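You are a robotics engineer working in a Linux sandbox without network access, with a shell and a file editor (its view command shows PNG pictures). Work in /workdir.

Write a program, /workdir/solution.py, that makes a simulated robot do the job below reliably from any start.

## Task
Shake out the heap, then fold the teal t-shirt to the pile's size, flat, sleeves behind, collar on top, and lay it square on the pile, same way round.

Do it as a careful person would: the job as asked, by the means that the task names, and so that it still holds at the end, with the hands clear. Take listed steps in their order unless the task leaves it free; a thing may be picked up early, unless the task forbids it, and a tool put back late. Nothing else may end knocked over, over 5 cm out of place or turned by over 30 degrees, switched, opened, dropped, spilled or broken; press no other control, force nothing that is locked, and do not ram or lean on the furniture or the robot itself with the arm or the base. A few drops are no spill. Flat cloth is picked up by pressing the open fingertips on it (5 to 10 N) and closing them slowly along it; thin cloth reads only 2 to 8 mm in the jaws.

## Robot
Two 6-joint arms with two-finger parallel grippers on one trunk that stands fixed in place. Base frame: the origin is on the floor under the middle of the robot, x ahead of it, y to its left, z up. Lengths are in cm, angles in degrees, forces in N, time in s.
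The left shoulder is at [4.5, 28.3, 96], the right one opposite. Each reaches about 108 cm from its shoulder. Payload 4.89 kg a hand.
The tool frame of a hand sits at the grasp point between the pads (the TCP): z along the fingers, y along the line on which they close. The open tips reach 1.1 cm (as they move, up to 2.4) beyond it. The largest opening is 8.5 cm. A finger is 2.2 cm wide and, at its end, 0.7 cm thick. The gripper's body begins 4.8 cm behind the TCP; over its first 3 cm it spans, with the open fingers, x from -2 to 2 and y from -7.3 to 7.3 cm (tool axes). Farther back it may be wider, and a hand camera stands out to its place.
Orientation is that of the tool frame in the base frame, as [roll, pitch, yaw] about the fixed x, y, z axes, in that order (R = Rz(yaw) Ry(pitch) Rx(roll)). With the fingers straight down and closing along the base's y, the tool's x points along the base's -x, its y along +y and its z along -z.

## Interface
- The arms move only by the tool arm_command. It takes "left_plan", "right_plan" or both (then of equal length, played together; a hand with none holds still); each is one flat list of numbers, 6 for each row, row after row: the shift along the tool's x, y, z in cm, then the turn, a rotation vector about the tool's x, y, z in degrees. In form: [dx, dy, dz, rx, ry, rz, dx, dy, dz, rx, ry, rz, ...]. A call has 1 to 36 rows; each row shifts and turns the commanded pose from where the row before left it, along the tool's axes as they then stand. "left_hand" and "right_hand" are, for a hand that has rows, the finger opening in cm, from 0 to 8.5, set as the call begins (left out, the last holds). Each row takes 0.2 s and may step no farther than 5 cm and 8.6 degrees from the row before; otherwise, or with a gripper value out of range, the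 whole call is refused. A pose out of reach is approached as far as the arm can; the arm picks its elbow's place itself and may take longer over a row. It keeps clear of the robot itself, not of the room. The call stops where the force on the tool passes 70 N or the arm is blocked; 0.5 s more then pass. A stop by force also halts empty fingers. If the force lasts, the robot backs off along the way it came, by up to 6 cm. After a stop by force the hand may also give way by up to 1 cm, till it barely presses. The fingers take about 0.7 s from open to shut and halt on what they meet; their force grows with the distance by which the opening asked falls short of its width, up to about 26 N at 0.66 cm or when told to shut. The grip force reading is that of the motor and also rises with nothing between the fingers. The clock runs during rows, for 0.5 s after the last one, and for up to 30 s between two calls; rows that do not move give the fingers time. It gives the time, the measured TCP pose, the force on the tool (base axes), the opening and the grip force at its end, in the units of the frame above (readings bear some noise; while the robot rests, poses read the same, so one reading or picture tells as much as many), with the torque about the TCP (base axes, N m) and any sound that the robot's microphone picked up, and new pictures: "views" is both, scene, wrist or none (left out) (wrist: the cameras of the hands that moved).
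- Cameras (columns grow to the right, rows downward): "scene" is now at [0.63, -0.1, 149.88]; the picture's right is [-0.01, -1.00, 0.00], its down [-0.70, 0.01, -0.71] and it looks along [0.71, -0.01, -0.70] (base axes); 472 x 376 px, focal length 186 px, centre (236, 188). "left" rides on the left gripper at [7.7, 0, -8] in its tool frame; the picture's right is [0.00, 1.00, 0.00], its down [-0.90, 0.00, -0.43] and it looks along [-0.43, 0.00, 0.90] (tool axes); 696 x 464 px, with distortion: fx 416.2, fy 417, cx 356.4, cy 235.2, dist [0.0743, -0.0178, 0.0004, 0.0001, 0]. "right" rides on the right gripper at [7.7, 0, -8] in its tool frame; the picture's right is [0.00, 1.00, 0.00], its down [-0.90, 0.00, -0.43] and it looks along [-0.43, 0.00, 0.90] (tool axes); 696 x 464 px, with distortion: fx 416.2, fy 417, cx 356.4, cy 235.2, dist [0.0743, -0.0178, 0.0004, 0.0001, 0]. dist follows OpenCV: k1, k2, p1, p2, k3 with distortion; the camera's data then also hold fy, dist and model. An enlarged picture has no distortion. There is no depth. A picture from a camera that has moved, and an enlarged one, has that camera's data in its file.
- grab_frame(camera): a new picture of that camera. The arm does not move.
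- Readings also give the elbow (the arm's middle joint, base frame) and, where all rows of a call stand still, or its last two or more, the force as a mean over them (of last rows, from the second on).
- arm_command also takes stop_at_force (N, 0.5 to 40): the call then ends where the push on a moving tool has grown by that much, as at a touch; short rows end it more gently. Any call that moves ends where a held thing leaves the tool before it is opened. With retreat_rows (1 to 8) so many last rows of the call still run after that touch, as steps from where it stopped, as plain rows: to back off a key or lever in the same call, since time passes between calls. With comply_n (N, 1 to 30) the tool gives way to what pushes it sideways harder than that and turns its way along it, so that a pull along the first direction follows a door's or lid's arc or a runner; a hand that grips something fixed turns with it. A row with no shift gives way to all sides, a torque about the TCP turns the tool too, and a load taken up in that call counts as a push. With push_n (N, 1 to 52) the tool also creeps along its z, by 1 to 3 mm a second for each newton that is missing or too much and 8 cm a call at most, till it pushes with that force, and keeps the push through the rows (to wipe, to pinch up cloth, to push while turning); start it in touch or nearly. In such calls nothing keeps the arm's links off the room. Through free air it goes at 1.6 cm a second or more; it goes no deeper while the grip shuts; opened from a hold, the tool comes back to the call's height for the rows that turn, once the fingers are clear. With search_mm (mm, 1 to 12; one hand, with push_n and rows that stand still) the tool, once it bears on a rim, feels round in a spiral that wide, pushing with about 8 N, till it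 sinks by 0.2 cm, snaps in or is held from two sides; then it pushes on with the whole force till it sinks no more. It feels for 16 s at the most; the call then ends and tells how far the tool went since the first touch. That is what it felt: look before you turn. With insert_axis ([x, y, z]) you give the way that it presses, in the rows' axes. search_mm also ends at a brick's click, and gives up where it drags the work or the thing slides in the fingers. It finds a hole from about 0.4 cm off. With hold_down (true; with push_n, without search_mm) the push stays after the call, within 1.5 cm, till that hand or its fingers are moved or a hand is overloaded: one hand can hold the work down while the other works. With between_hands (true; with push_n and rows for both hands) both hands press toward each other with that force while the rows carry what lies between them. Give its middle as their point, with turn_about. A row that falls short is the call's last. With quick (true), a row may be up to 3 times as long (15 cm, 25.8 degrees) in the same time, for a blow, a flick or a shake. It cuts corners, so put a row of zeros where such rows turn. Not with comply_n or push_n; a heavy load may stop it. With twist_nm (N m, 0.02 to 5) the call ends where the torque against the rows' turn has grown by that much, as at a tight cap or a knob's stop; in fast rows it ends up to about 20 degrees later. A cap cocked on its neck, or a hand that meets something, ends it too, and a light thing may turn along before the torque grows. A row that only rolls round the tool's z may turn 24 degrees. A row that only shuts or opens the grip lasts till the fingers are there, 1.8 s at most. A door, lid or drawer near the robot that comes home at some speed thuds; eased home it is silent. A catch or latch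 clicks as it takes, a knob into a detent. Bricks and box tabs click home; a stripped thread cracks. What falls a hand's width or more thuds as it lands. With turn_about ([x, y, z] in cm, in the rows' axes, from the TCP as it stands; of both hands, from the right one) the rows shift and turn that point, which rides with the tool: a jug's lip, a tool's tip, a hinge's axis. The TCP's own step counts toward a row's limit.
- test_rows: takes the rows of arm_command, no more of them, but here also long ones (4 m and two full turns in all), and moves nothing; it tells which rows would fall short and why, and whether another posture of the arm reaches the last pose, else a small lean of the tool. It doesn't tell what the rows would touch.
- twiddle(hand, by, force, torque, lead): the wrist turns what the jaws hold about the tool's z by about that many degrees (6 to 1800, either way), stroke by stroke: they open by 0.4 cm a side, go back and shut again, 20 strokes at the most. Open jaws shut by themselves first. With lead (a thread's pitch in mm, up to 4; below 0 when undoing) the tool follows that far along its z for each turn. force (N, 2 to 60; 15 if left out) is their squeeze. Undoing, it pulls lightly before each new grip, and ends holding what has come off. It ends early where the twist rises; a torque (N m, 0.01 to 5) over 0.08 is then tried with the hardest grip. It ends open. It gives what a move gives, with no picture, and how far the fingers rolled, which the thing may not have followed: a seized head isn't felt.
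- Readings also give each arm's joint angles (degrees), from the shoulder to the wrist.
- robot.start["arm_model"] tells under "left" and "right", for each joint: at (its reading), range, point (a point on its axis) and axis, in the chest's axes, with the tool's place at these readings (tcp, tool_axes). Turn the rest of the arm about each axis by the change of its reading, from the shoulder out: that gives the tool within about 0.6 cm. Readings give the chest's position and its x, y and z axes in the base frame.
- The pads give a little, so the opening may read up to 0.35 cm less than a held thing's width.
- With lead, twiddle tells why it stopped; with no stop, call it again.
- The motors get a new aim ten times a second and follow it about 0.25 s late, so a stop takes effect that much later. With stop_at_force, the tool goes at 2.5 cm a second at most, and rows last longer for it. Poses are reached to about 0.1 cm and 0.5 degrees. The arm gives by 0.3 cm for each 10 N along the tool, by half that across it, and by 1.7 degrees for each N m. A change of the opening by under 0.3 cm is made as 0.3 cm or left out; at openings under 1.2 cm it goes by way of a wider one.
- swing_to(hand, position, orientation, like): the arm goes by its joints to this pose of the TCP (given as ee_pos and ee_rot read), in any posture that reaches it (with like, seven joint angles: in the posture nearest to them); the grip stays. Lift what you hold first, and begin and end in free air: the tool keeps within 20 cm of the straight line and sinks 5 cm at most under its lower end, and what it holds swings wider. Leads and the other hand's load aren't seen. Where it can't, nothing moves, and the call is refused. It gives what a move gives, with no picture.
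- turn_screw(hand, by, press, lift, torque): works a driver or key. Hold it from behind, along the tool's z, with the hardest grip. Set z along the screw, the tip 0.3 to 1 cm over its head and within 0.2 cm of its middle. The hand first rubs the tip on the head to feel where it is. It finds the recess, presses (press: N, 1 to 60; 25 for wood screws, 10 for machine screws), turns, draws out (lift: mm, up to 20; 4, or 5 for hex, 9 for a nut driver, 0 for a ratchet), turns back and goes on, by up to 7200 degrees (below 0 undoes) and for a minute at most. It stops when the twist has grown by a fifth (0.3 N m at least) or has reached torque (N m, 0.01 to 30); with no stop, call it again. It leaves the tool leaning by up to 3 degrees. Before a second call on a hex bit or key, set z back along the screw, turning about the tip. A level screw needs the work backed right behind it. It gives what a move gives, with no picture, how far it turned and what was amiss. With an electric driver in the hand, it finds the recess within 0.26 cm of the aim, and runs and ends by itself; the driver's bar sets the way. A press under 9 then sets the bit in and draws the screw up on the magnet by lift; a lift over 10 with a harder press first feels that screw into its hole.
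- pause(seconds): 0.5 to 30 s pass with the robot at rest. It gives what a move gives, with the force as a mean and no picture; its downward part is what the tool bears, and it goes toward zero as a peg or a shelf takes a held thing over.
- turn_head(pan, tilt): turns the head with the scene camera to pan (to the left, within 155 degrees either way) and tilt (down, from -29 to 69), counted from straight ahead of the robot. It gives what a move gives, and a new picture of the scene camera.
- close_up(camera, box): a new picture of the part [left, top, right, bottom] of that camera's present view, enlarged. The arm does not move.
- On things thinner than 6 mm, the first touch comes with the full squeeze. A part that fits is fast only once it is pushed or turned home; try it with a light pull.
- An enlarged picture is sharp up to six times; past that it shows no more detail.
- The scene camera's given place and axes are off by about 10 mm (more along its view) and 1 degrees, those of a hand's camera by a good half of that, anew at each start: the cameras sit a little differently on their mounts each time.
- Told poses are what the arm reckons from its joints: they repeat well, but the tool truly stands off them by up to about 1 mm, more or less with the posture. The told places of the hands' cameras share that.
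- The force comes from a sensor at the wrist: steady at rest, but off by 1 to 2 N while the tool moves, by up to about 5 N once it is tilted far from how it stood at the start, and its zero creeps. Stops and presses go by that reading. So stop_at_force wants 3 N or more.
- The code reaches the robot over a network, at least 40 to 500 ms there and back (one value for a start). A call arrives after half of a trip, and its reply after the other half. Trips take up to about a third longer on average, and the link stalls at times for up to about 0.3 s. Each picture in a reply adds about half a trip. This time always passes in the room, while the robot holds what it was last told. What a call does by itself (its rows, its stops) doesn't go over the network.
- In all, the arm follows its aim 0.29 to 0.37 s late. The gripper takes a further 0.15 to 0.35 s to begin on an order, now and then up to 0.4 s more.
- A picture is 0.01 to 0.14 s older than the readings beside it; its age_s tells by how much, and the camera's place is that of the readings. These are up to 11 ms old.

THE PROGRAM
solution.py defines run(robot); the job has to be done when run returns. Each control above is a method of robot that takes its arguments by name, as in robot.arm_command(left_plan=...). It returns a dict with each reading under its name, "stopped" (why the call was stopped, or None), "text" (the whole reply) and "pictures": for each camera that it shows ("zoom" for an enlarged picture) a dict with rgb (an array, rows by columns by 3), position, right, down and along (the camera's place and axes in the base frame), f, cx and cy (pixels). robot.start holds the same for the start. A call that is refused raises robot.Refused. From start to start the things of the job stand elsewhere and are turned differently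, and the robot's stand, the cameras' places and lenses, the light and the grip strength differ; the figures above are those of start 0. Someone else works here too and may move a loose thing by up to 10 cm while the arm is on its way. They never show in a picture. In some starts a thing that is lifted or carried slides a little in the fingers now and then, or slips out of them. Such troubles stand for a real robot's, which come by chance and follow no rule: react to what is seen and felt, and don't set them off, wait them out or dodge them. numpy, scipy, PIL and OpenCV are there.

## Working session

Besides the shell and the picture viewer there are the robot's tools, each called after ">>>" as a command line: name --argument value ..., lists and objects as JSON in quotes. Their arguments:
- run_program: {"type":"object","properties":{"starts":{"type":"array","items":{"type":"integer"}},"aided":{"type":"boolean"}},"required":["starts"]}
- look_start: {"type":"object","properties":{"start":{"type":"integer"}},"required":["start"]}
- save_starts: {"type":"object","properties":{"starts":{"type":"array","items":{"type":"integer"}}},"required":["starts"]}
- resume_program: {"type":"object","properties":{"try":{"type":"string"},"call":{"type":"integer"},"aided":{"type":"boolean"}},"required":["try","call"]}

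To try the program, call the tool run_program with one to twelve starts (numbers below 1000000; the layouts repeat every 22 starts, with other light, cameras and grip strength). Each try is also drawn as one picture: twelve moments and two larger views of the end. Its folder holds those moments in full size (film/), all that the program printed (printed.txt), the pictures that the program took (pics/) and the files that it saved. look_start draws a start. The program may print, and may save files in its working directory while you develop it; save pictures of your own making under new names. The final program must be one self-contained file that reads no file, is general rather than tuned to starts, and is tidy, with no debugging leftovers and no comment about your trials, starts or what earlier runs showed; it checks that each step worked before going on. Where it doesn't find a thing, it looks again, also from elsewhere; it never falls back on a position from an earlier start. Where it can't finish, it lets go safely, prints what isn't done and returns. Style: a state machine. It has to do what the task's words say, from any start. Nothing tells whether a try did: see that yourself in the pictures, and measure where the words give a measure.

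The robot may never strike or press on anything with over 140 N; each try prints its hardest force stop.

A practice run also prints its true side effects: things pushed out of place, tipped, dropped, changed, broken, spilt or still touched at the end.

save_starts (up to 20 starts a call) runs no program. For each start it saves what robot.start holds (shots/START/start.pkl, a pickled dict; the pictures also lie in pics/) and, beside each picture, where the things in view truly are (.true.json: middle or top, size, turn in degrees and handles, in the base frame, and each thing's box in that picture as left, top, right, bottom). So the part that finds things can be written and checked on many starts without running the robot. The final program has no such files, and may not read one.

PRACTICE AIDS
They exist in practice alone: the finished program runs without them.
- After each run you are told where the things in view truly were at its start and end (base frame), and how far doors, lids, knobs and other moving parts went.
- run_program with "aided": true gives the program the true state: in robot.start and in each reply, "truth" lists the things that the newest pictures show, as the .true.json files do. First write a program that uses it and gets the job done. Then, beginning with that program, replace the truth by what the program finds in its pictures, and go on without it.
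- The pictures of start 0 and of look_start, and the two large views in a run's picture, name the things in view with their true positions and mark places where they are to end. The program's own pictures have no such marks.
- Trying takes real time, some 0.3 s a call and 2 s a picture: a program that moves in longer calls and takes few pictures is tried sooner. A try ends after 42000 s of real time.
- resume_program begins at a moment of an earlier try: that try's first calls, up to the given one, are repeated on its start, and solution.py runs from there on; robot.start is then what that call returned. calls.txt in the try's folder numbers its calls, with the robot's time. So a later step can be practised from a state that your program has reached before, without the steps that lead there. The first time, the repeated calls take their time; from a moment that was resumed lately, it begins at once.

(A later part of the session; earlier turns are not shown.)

View /workdir/pics/m1.png

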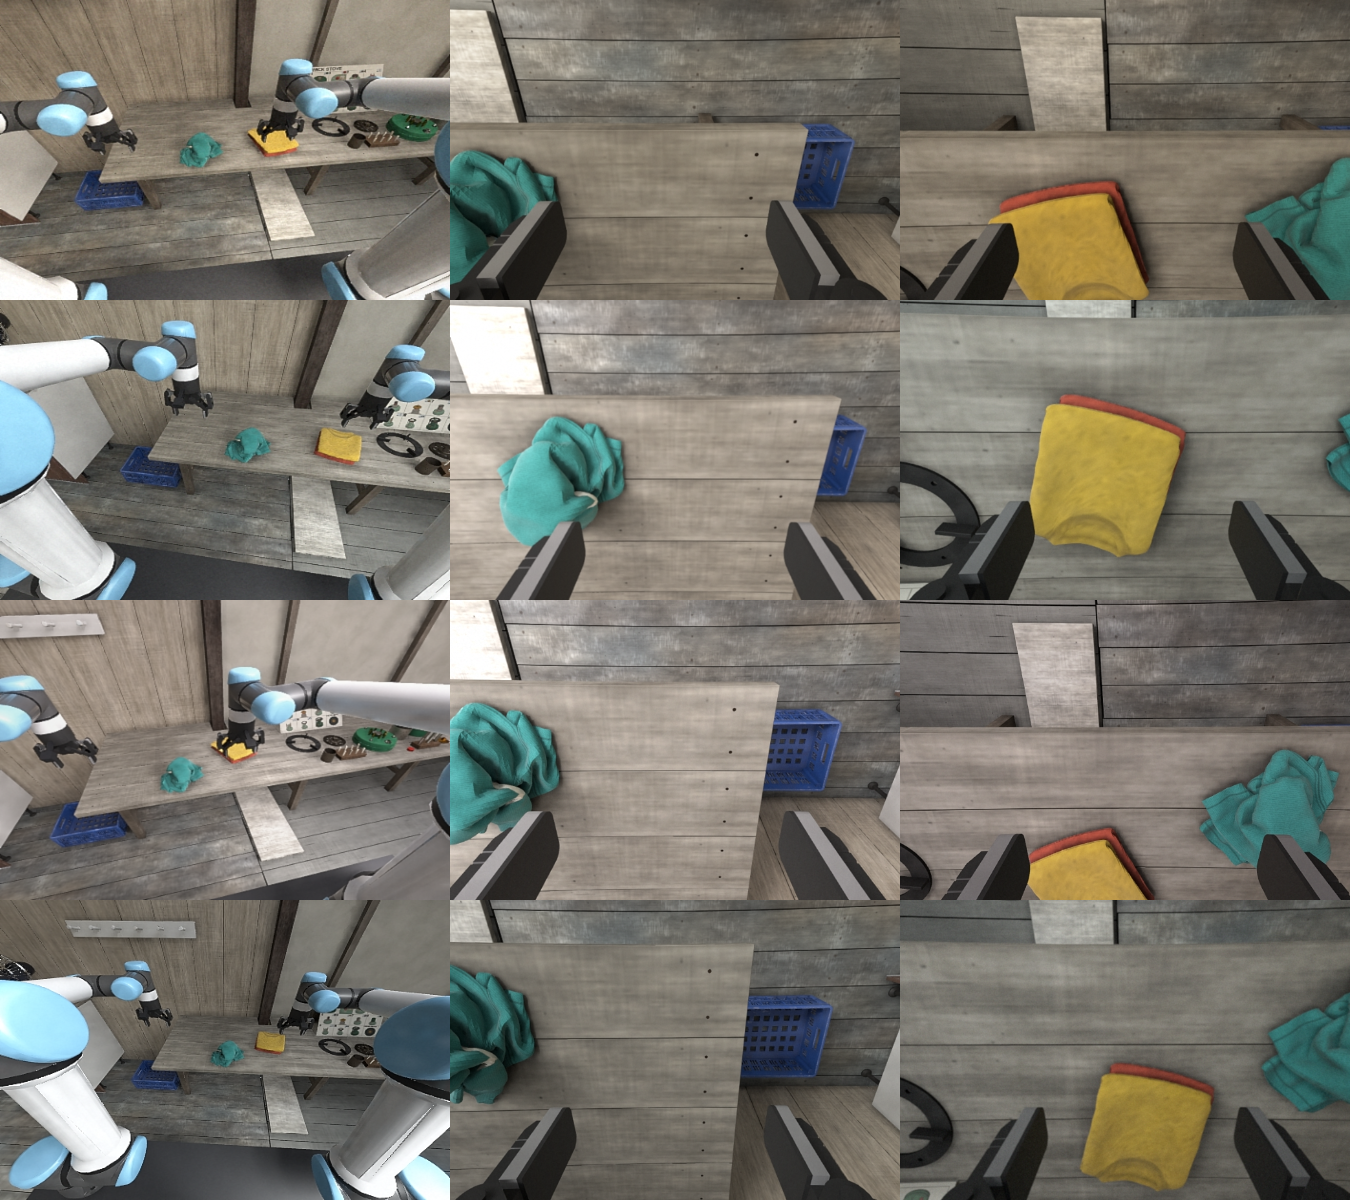

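View /workdir/pics/m0.png

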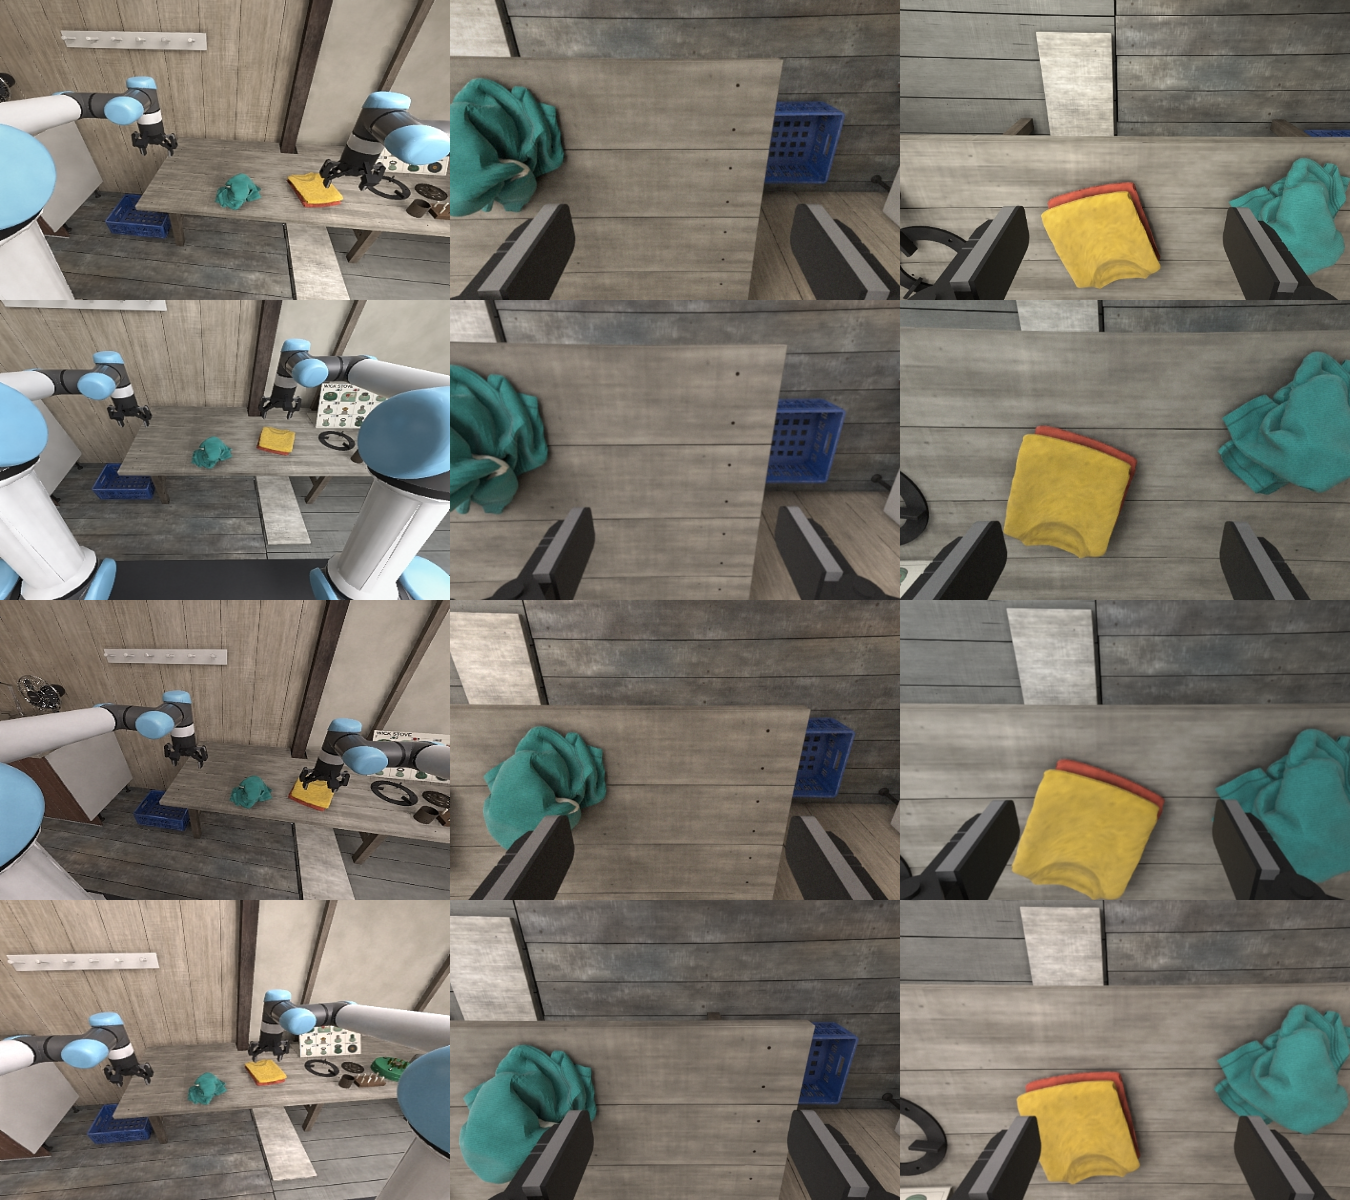

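```bash
mkdir -p /workdir/dev; cd /workdir; cat > dev/viz.py <<'EOF'
import json,cv2,numpy as np,pickle
def load(path):
    c=json.load(open(path.replace('.png','.json')))
    c={k:(np.array(v) if isinstance(v,list) else v) for k,v in c.items()}
    c['rgb']=cv2.imread(path)[:,:,::-1].copy()
    return c
def project(c,P):
    d=np.asarray(P,float)-c['position']
    z=d@c['along']; x=d@c['right']/z; y=d@c['down']/z
    if c.get('dist') is not None:
        k1,k2,p1,p2,k3=c['dist']; r=x*x+y*y
        bad=r>1.6
        s=1+k1*r+k2*r*r+k3*r**3
        x,y=x*s+2*p1*x*y+p2*(r+2*x*x),y*s+p1*(r+2*y*y)+2*p2*x*y
        z=np.where(bad,-1,z)
    u=c['cx']+c['f']*x; v=c['cy']+c.get('fy',c['f'])*y
    return np.stack([np.where(z>0,u,-1e4),np.where(z>0,v,-1e4)],-1)
def ortho(c,z=73.,x0=45,x1=130,y0=-70,y1=60,s=8,grid=True):
    xs=x1-(np.arange(int((x1-x0)*s))+.5)/s; ys=y1-(np.arange(int((y1-y0)*s))+.5)/s
    X,Y=np.meshgrid(xs,ys,indexing='ij')
    uv=project(c,np.stack([X,Y,np.full_like(X,z)],-1)).astype(np.float32)
    im=cv2.remap(c['rgb'],uv[...,0]-.5,uv[...,1]-.5,cv2.INTER_LINEAR)
    if grid:
        o=im.copy()
        for x in range(int(np.ceil(x0/10))*10,int(x1),10):
            r=int((x1-x)*s); cv2.line(o,(0,r),(im.shape[1],r),(255,255,255),1); cv2.putText(im,str(x),(0,r-2),0,.4,(255,255,0),1)
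        for y in range(int(np.ceil(y0/10))*10,int(y1),10):
            r=int((y1-y)*s); cv2.line(o,(r,0),(r,im.shape[0]),(255,255,255),1); cv2.putText(im,str(y),(r+2,12),0,.4,(255,255,0),1)
        im=cv2.addWeighted(im,.75,o,.25,0)
    return im
def save(p,im): cv2.imwrite(p,np.ascontiguousarray(im[:,:,::-1]))
EOF
python3 -c "
import sys; sys.path.insert(0,'dev')
from viz import *
a=ortho(load('shots/2/pics/000_scene.png'),x1=140,y0=-90,s=6)
b=ortho(load('shots/0/pics/000_left.png'),x1=140,y0=-90,s=6)
c=ortho(load('shots/16/pics/000_right.png'),x1=140,y0=-90,s=6)
save('pics/o.png',np.vstack([a,np.maximum(b,c)]))
"
```

```text
(no output)
```

View /workdir/pics/o.png

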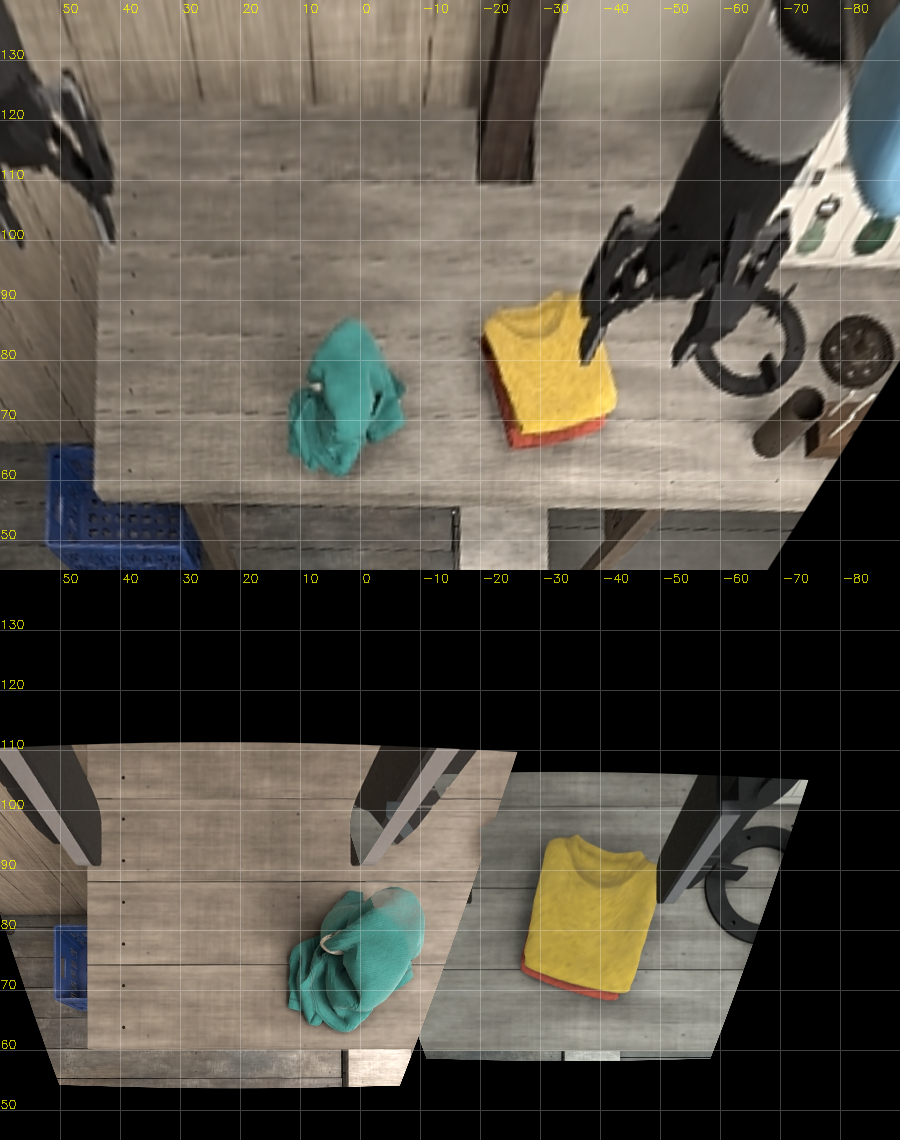

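```bash
cd /workdir; which gcc g++ cc clang tcc rustc go; python3 --version; python3 -c "import numba" ; ls $(python3 -c "import site;print(site.getsitepackages()[0])"); cat > dev/lib.py <<'EOF'
import time, json
import numpy as np, cv2
from scipy.spatial.transform import Rotation as Rot
HANDS=("left","right")
DOWN=np.diag([-1.,1.,-1.])
def rz(a): return Rot.from_euler('z',a,degrees=True).as_matrix()
def ry(a): return Rot.from_euler('y',a,degrees=True).as_matrix()
def rx(a): return Rot.from_euler('x',a,degrees=True).as_matrix()
def tool(yaw=0,lean=0,toward=0):
    "fingers down, turned by yaw; the tips lean toward a compass direction"
    return rz(toward)@ry(-lean)@rz(-toward)@rz(yaw)@DOWN
class Bot:
    def __init__(s,robot):
        s.r=robot; s.last=dict(robot.start); s.n=0; s.t0=time.time()
    def call(s,name,**k):
        t=time.time()
        o=getattr(s.r,name)(**k); s.last.update(o); s.n+=1
        if name in('arm_command','swing_to','pause'):
            print(f"[{s.n}] {name} t={o.get('t')} real={time.time()-t:.1f} stop={o.get('stopped')}",*[f"{h[0]}:{o.get(h+'_ee_pos')} w{o.get(h+'_width')} f{o.get(h+'_ft_force')}" for h in HANDS],flush=True)
        return o
    def pose(s,h):
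        return np.array(s.last[h+'_ee_pos'],float),Rot.from_euler('xyz',s.last[h+'_ee_rot'],degrees=True).as_matrix()
    def play(s,paths,grip=None,**k):
        rows={}
        for h,path in paths.items():
            p,R=s.pose(h); out=[]
            for q,Q in path:
                out.append(list(R.T@(q-p))+list(Rot.from_matrix(R.T@Q).as_rotvec(degrees=True))); p,R=q,Q
            rows[h]=out
        n=len(next(iter(rows.values())))
        for i in range(0,n,36):
            a={h+'_plan':[round(float(v),4) for r in rows[h][i:i+36] for v in r] for h in rows}
            if i==0:
                for h,w in (grip or {}).items(): a[h+'_hand']=w
            kk=dict(k)
            if i+36<n: kk.pop('views',None)
            o=s.call('arm_command',**a,**kk)
            if o.get('stopped'): break
        return o
    def go(s,step=4.5,grip=None,rest=0,turn=8.,**k):
        ways={h:k.pop(h) for h in HANDS if h in k}
        ways={h:(w if isinstance(w,list) else [w]) for h,w in ways.items()}
        cur={h:s.pose(h) for h in ways}; paths={h:[] for h in ways}
        for j in range(len(next(iter(ways.values())))):
            n=1; leg={}
            for h in ways:
                p,R=cur[h]; q,Q=ways[h][j]
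                q=p if q is None else np.array(q,float); Q=R if Q is None else Q
                v=Rot.from_matrix(R.T@Q).as_rotvec()
                n=max(n,int(np.ceil(np.linalg.norm(q-p)/step)),int(np.ceil(np.degrees(np.linalg.norm(v))/turn)))
                leg[h]=(p,R,q,v); cur[h]=(q,Q)
            for h,(p,R,q,v) in leg.items():
                paths[h]+=[(p+(q-p)*i/n,R@Rot.from_rotvec(v*i/n).as_matrix()) for i in range(1,n+1)]
        for h in paths: paths[h]+=[paths[h][-1]]*rest
        return s.play(paths,grip,**k)
    def grip(s,rows=1,views=None,push_n=None,**w):
        a={}
        for h,v in w.items(): a[h+'_plan']=[0]*6*rows; a[h+'_hand']=v
        if views: a['views']=views
        if push_n: a['push_n']=push_n
        return s.call('arm_command',**a)
    def truth(s):
        for t in s.last.get('truth',[]) or []:
            if 'teal' in str(t): print('   TRUTH',t)
EOF
cat > dev/e1.py <<'EOF'
def run(robot):
    b=Bot(robot)
    print(robot.start.get('truth'))
    o=b.call('turn_head',pan=0,tilt=40); print(o['text'])
    o=b.go(left=((72,2,104),tool(0)),right=((60,-35,110),tool(0)),views='wrist'); print(o['text'])
    o=b.go(left=((73.5,2,78),tool(0)),views='wrist')
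    o=b.grip(left=0); print(o['text'])
    o=b.go(left=((73.5,2,130),tool(0)),views='both'); b.truth()
    o=b.call('close_up',camera='scene',box=[176,90,296,230]); print(o['text']); print({k:v for k,v in o['pictures']['zoom'].items() if k!='rgb'},o['pictures']['zoom']['rgb'].shape)
    o=b.call('pause',seconds=2); 
    o=b.call('close_up',camera='scene',box=[176,90,296,230]); b.truth()
EOF
cat dev/lib.py dev/e1.py > solution.py
```

```text
Python 3.13.15
OpenGL
PIL
__pycache__
absl
absl_py-2.2.2.dist-info
etils
etils-1.12.0.dist-info
fsspec
fsspec-2024.12.0.dist-info
glfw
glfw-2.10.0.dist-info
importlib_resources
importlib_resources-6.4.4.dist-info
mujoco
mujoco-3.10.0.dist-info
mujoco.libs
numpy
numpy-2.3.5.dist-info
numpy.libs
pillow-12.3.0.dist-info
pillow.libs
pyopengl-3.1.10.dist-info
scipy
scipy-1.16.1.dist-info
scipy.libs
typing_extensions-4.15.0.dist-info
typing_extensions.py
zipp
zipp-3.21.0.dist-info
which: no gcc in (/usr/local/sbin:/usr/local/bin:/usr/sbin:/usr/bin:/sbin:/bin)
which: no g++ in (/usr/local/sbin:/usr/local/bin:/usr/sbin:/usr/bin:/sbin:/bin)
which: no cc in (/usr/local/sbin:/usr/local/bin:/usr/sbin:/usr/bin:/sbin:/bin)
which: no clang in (/usr/local/sbin:/usr/local/bin:/usr/sbin:/usr/bin:/sbin:/bin)
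which: no tcc in (/usr/local/sbin:/usr/local/bin:/usr/sbin:/usr/bin:/sbin:/bin)
which: no rustc in (/usr/local/sbin:/usr/local/bin:/usr/sbin:/usr/bin:/sbin:/bin)
which: no go in (/usr/local/sbin:/usr/local/bin:/usr/sbin:/usr/bin:/sbin:/bin)
Traceback (most recent call last):
  File "<string>", line 1, in <module>
    import numba
ModuleNotFoundError: No module named 'numba'
```

>>> run_program --starts '[0]' --aided true

```text
start 0: the program ran to its end; ended at 17 s after 8 calls; force stops 0; side effects: child tee is still touched; picture: runs/004_start0/film.png
truly, at the start (base frame, cm): small teal t-shirt middle [73.5, 2.5, 76.2], its own corners (two of the hem, then the upper outer ends) [[67.4, 2.1, 73.1], [70.9, 1.5, 73.2], [76.9, -6.7, 73.1], [68.4, 10.0, 73.1]], the middle of its top edge [83.2, 0.7, 73.2], 21% lying open; folded small t-shirt middle [87.8, -32.7, 76.1], turned -66.0 degrees
truly, at the end (base frame, cm): small teal t-shirt middle [73.6, 1.7, 111.1], its own corners (two of the hem, then the upper outer ends) [[70.1, -0.1, 100.6], [71.3, 2.7, 109.7], [77.8, -3.2, 107.5], [67.8, 7.9, 96.8]], the middle of its top edge [82.5, 1.4, 105.9], 14% lying open; folded small t-shirt middle [87.8, -32.7, 76.1], turned -66.0 degrees
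.0]
chest position: [-0.02, 0.0, 96.0]
chest axes: [[1.0, -0.0001, 0.0001], [0.0001, 1.0, -0.0001], [-0.0001, 0.0001, 1.0]]
head pan, tilt: [0.1, 39.9]
[3] arm_command t=5.1 real=5.7 stop=None l:[73.52, 1.96, 78.12] w8.52 f[-0.1, 0.3, 0.3] r:[59.92, -35.01, 110.04] w8.52 f[0.1, -0.1, -0.2]
[4] arm_command t=10.6 real=58.9 stop=None l:[73.49, 1.99, 78.14] w1.2 f[-0.5, -0.1, 1.0] r:[59.94, -35.0, 110.03] w8.52 f[0.4, -0.1, -0.4]
t: 10.6
left_ee_pos: [73.49, 1.99, 78.14]
left_ee_rot: [-179.7, 0.2, -179.8]
left_ft_force: [-0.5, -0.1, 1.0]
left_mean force: [-0.21, 0.34, 0.63]
left_wrist_torque: [0.07, -0.07, 0.02]
left_width: 1.2
left_finger_force: 23.4
left_joint angles: [20.8, 51.9, 0.0, 68.7, 120.9, 89.8, 20.9]
left_elbow: [36.99, 29.49, 122.29]
right_ee_pos: [59.94, -35.0, 110.03]
right_ee_rot: [-180.0, 0.0, -180.0]
right_ft_force: [0.4, -0.1, -0.4]
right_mean force: [0.21, 0.1, -0.43]
right_wrist_torque: [0.02, 0.08, 0.01]
right_width: 8.52
right_finger_force: 0.0
right_joint angles: [-6.9, 5.0, 0.0, 91.0, 96.1, 90.0, -6.8]
right_elbow: [9.79, -41.8, 138.29]
left joints allow a turn about the tool's z of: [190.0, -150.0]
chest position: [-0.01, -0.01, 96.0]
chest axes: [[1.0, 0.0, 0.0], [0.0, 1.0, 0.0], [0.0, 0.0, 1.0]]
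head pan, tilt: [0.1, 39.9]
[5] arm_command t=13.4 real=35.7 stop=None l:[73.49, 1.95, 118.02] w1.16 f[-0.2, 0.5, -0.6] r:[59.93, -35.02, 110.03] w8.52 f[0.1, 0.6, -0.1]
   TRUTH {'name': 'small teal t-shirt', 'centre': [73.5, 1.7, 111.1], 'corners': [[82.6, -2.1, 114.0], [84.1, 2.1, 106.7], [65.9, 8.8, 97.8], [63.1, -1.2, 106.3]], 'top_z': 120.9, 'own_corners': [[70.1, 0.1, 100.6], [71.3, 2.8, 109.7], [77.8, -3.1, 107.6], [67.6, 7.9, 96.9]], 'lies_open': 0.14, 'neck': [82.5, 1.6, 106.0]}
2.69 times; it has an f, cx and cy of its own
{'position': array([1.0700e+00, 1.0000e-02, 1.5067e+02]), 'right': array([ 0.0017, -1.    ,  0.    ]), 'down': array([-0.642 , -0.0011, -0.7667]), 'along': array([ 0.7667,  0.0013, -0.642 ]), 'f': 500.2, 'cx': 236.0, 'cy': 263.2, 'age_s': 0.094} (376, 472, 3)
[7] pause t=16.6 real=30.4 stop=None l:[73.5, 1.88, 117.98] w1.16 f[-0.2, 0.9, -0.4] r:[59.94, -35.01, 110.02] w8.52 f[0.4, 0.5, -0.3]
   TRUTH {'name': 'small teal t-shirt', 'centre': [73.6, 1.7, 111.1], 'corners': [[82.6, -2.2, 114.0], [84.1, 1.9, 106.6], [66.1, 8.7, 97.7], [63.1, -1.2, 106.3]], 'top_z': 120.8, 'own_corners': [[70.1, -0.1, 100.6], [71.3, 2.7, 109.7], [77.8, -3.2, 107.5], [67.8, 7.9, 96.8]], 'lies_open': 0.14, 'neck': [82.5, 1.4, 105.9]}
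```

```bash
cd /workdir; ls -R runs/004_start0; head -c 2500 runs/004_start0/printed.txt; cat runs/004_start0/calls.txt | cut -c1-200
```

```text
runs/004_start0:
calls.txt
film
film.png
pics
printed.txt
solution.py

runs/004_start0/film:
00_0s.png
01_0s.png
02_1s.png
03_1s.png
04_1s.png
05_11s.png
06_11s.png
07_13s.png
08_13s.png
09_13s.png
10_17s.png
11_17s.png

runs/004_start0/pics:
000_left.json
000_left.png
000_right.json
000_right.png
000_scene.json
000_scene.png
001_scene.json
001_scene.png
002_left.json
002_left.png
002_right.json
002_right.png
003_left.json
003_left.png
006_left.json
006_left.png
006_scene.json
006_scene.png
007_zoom.json
007_zoom.png
009_zoom.json
009_zoom.png
[{'name': 'small teal t-shirt', 'centre': [73.5, 2.5, 76.2], 'corners': [[77.1, -7.9, 73.9], [85.4, 2.4, 73.2], [66.5, 12.0, 73.4], [62.6, 2.2, 74.2]], 'top_z': 84.5, 'own_corners': [[67.4, 2.1, 73.1], [70.9, 1.5, 73.2], [76.9, -6.7, 73.1], [68.4, 10.0, 73.1]], 'lies_open': 0.21, 'neck': [83.2, 0.7, 73.2]}, {'name': 'folded small t-shirt', 'centre': [87.8, -32.7, 76.1], 'size': [18.9, 22.9, 2.1], 'yaw': -66.0, 'tilt': 0, 'foot_top_z': [75.1, 77.2]}]
t: 1.2
left_ee_pos: [63.66, 22.32, 105.68]
left_ee_rot: [180.0, 0.0, 179.9]
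left_ft_force: [-0.1, 0.1, -0.2]
left_wrist_torque: [-0.01, -0.01, -0.01]
left_width: 8.52
left_finger_force: 0.1
left_joint angles: [6.1, 14.8, 0.0, 85.7, 100.6, 90.0, 6.1]
left_elbow: [16.7, 40.09, 137.09]
right_ee_pos: [56.52, -26.41, 106.87]
right_ee_rot: [-180.0, 0.0, -180.0]
right_ft_force: [0.2, 0.1, -0.1]
right_wrist_torque: [-0.02, 0.03, -0.01]
right_width: 8.52
right_finger_force: 0.0
right_joint angles: [2.5, 3.5, 0.0, 97.3, 100.8, 90.0, 2.5]
right_elbow: [8.6, -41.19, 138.41]
chest position: [-0.01, -0.01, 96.0]
chest axes: [[1.0, 0.0, 0.0], [0.0, 1.0, 0.0], [0.0, 0.0, 1.0]]
head pan, tilt: [0.1, 39.9]
[2] arm_command t=3.0 real=1.9 stop=None l:[72.0, 2.04, 103.95] w8.52 f[-0.2, 0.7, 0.2] r:[59.95, -34.97, 110.03] w8.52 f[0.0, 0.5, -0.2]
t: 3.0
left_ee_pos: [72.0, 2.04, 103.95]
left_ee_rot: [179.8, 0.0, 179.9]
left_ft_force: [-0.2, 0.7, 0.2]
left_wrist_torque: [-0.11, -0.04, -0.01]
left_width: 8.52
left_finger_force: 0.1
left_joint angles: [21.2, 39.2, 0.0, 51.9, 91.0, 90.2, 21.2]
left_elbow: [30.8, 31.59, 128.9]
right_ee_pos: [59.95, -34.97, 110.03]
right_ee_rot: [179.9, 0.0, -180.0]
right_ft_force: [0.0, 0.5, -0.2]
right_wrist_torque: [-0.08, -0.01, -0.03]
right_width: 8.52
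right_finger_force: 0.1
right_joint angles: [-6.9, 5.0, 0.0, 91.0, 96.0, 89.9, -6.8]
right_elbow: [9.79, -41.8, 138.29]
left joints allow a turn about the tool's z of: [190.0, -150.0]
right joints allow a turn about the tool's z of: [180.0, -160.0]
chest position: [-0.02, 0.0, 96.0]
chest axes: [[1.0, -0.0001, 0.0001], [0.0001, 1.0, -0.0001], [-0.0001, 0.0001, 1.0]]
head pan, tilt: [0.1, 39.9]
[3] arm_command t=5.1 real=5.7 stop=None l:[73.52, 1.96, 78.12] w8.52 f[-0.1, 0.3, 0.3] r:[59.92, -35.01, 110.04] w8.52 f[0.1, -0.1, -0.2]
[4] arm_command t=10.6 real=58.9 stop=None l:[73.49, 1.99, 78.14] w1.2 f[-0.5, -0.1, 1.0] r:[59.94, -35.0, 110.03] w8.52 f[0.4, -0.1, -0.4]
t: 10.6
left_ee_pos: [73.49, 1.99, 78.14]
left_ee_rot: [-179.7, 0.2, -179.8]
left_ft_fo1 1.2 s turn_head
2 3.0 s arm_command
3 5.1 s arm_command
4 10.6 s arm_command
5 13.4 s arm_command
6 13.8 s close_up
7 16.6 s pause
8 16.7 s close_up
```

View /workdir/runs/004_start0/film.png

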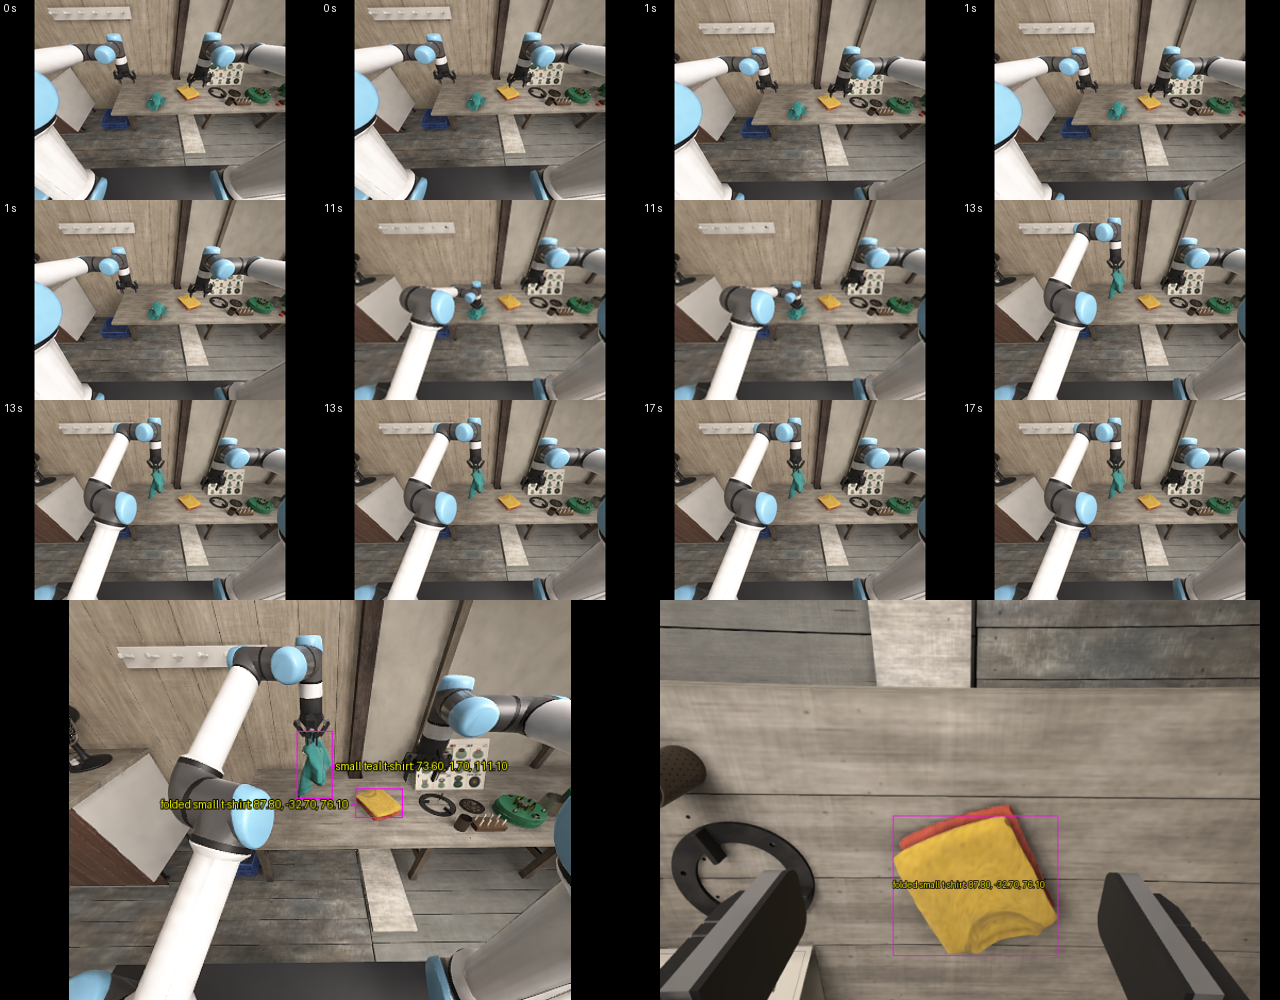

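```bash
cd /workdir; python3 -c "
import cv2,numpy as np
p='runs/004_start0/pics/'
a=[cv2.imread(p+n) for n in ['002_left.png','003_left.png','006_left.png']]
z=cv2.imread(p+'009_zoom.png'); z=cv2.resize(z,(582,464)); z=cv2.copyMakeBorder(z,0,0,0,696-582,0)
cv2.imwrite('pics/m.png',np.vstack([np.hstack(a[:2]),np.hstack([a[2],z])]))
"
```

```text
(no output)
```

View /workdir/pics/m.png

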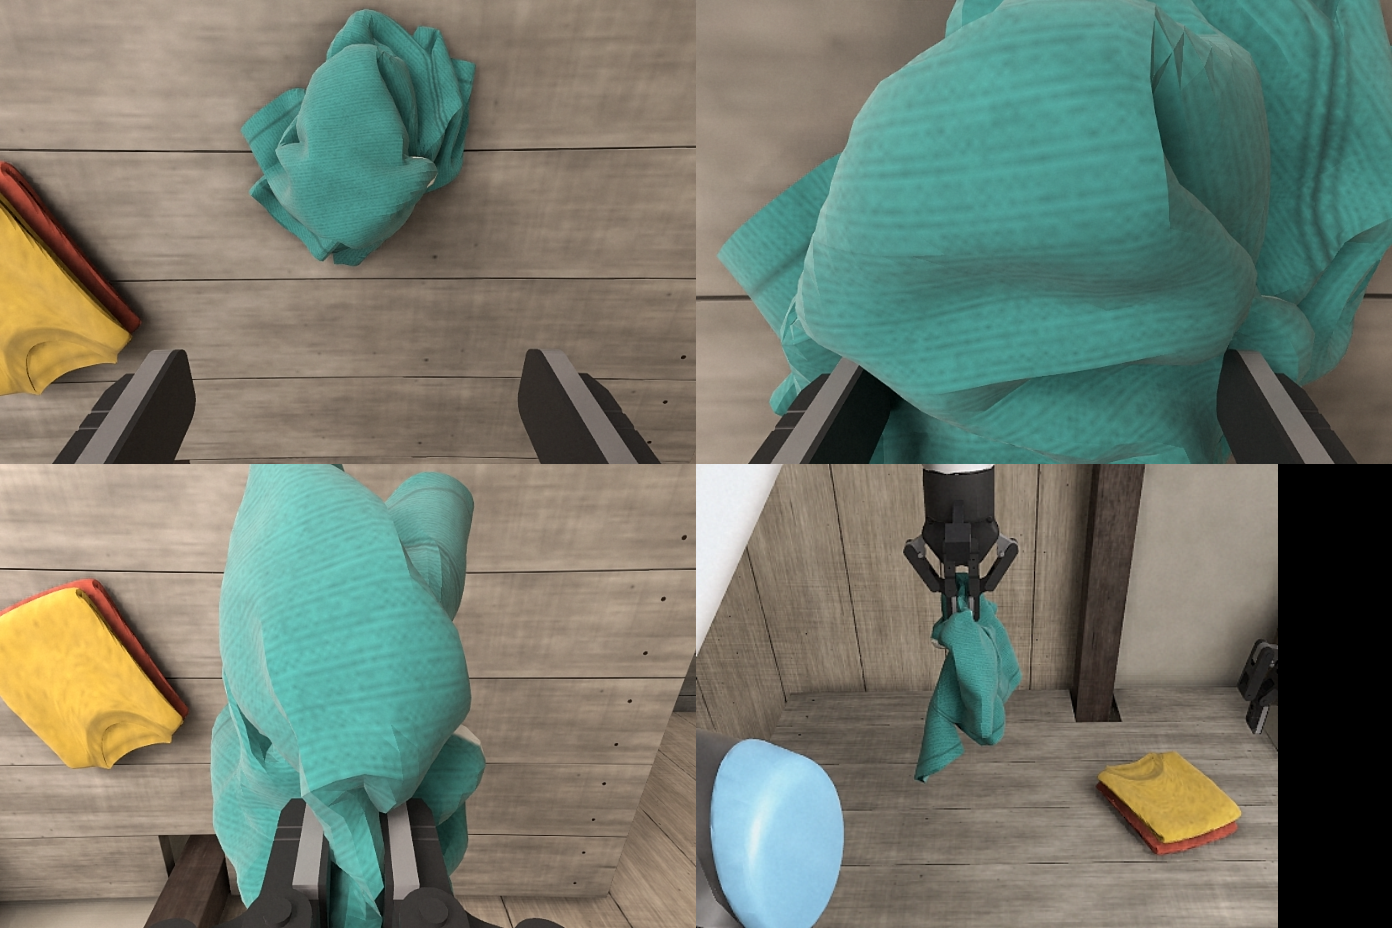

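```bash
cd /workdir; python3 - <<'EOF'
import pickle
T={i:pickle.load(open(f'shots/{i}/start.pkl','rb'))['left_ee_pos'] for i in range(22)}
open('dev/key.py','w').write("KEYS=%r\ndef which(robot):\n    p=np.array(robot.start['left_ee_pos']); return min(KEYS,key=lambda k:np.linalg.norm(p-KEYS[k]))\n"%T)
EOF
cat > dev/e2.py <<'EOF'
def pinch(b,w=4.0,**pts):
    b.go(grip={h:w for h in pts},**{h:[((p[0],p[1],88),R),((p[0],p[1],76.5),R)] for h,(p,R) in pts.items()})
    for h in pts:
        o=b.call('arm_command',**{h+'_plan':[0]*6*2},push_n=7); print(o['text'][-400:])
        o=b.call('arm_command',**{h+'_plan':[0]*6,h+'_hand':0},push_n=7,views='wrist'); print(o['text'][-400:])
def shake(b,hands,n=3,a=10):
    paths={}
    for h in hands:
        p,R=b.pose(h); paths[h]=[(p+[0,0,d],R) for d in [a,a,0,0]*n]
    b.play(paths,quick=True)
def look(b):
    b.call('close_up',camera='scene',box=[156,80,316,240]); b.truth()
def run(robot):
    b=Bot(robot); k=which(robot)
    b.call('turn_head',pan=0,tilt=40)
    if k in(0,1):
        b.go(left=((66,14,95),tool(90)),right=((72,-14,95),tool(-90)))
        pinch(b,left=((68.4,9.5),tool(90)),right=((75.9,-5.7),tool(-90)))
        b.go(left=((68,10,120),None),right=((74,-8,120),None)); look(b)
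        b.go(left=((72,24,122),None),right=((72,-16,122),None)); look(b)
        shake(b,HANDS); look(b)
        b.go(left=[((88,30,112),None),((88,30,104),None),((66,30,79),None)],right=[((84,-10,112),None),((84,-10,104),None),((66,-10,79),None)]); look(b)
        b.grip(left=4,right=4)
        b.go(left=((66,12,112),tool(0)),right=((60,-35,110),tool(0)),views='both'); look(b)
    if k==2:
        b.go(left=((66,14,95),tool(0)),right=((60,-35,110),tool(0)))
        pinch(b,left=((68.4,9.5),tool(0)))
        b.go(left=((68,5,135),None)); look(b)
        shake(b,['left']); look(b)
        b.go(left=(None,tool(90))); look(b)
    if k==3:
        b.go(left=((73,2,95),tool(0)),right=((60,-35,110),tool(0)),grip={'left':4})
        b.go(left=((73,2,83),tool(0)),views='wrist')
        b.grip(left=0,views='wrist')
        b.go(left=((68,5,135),None)); look(b)
        shake(b,['left']); look(b)
        b.go(left=(None,tool(90))); look(b)
EOF
cat dev/lib.py dev/key.py dev/e2.py > solution.py
```

```text
(no output)
```

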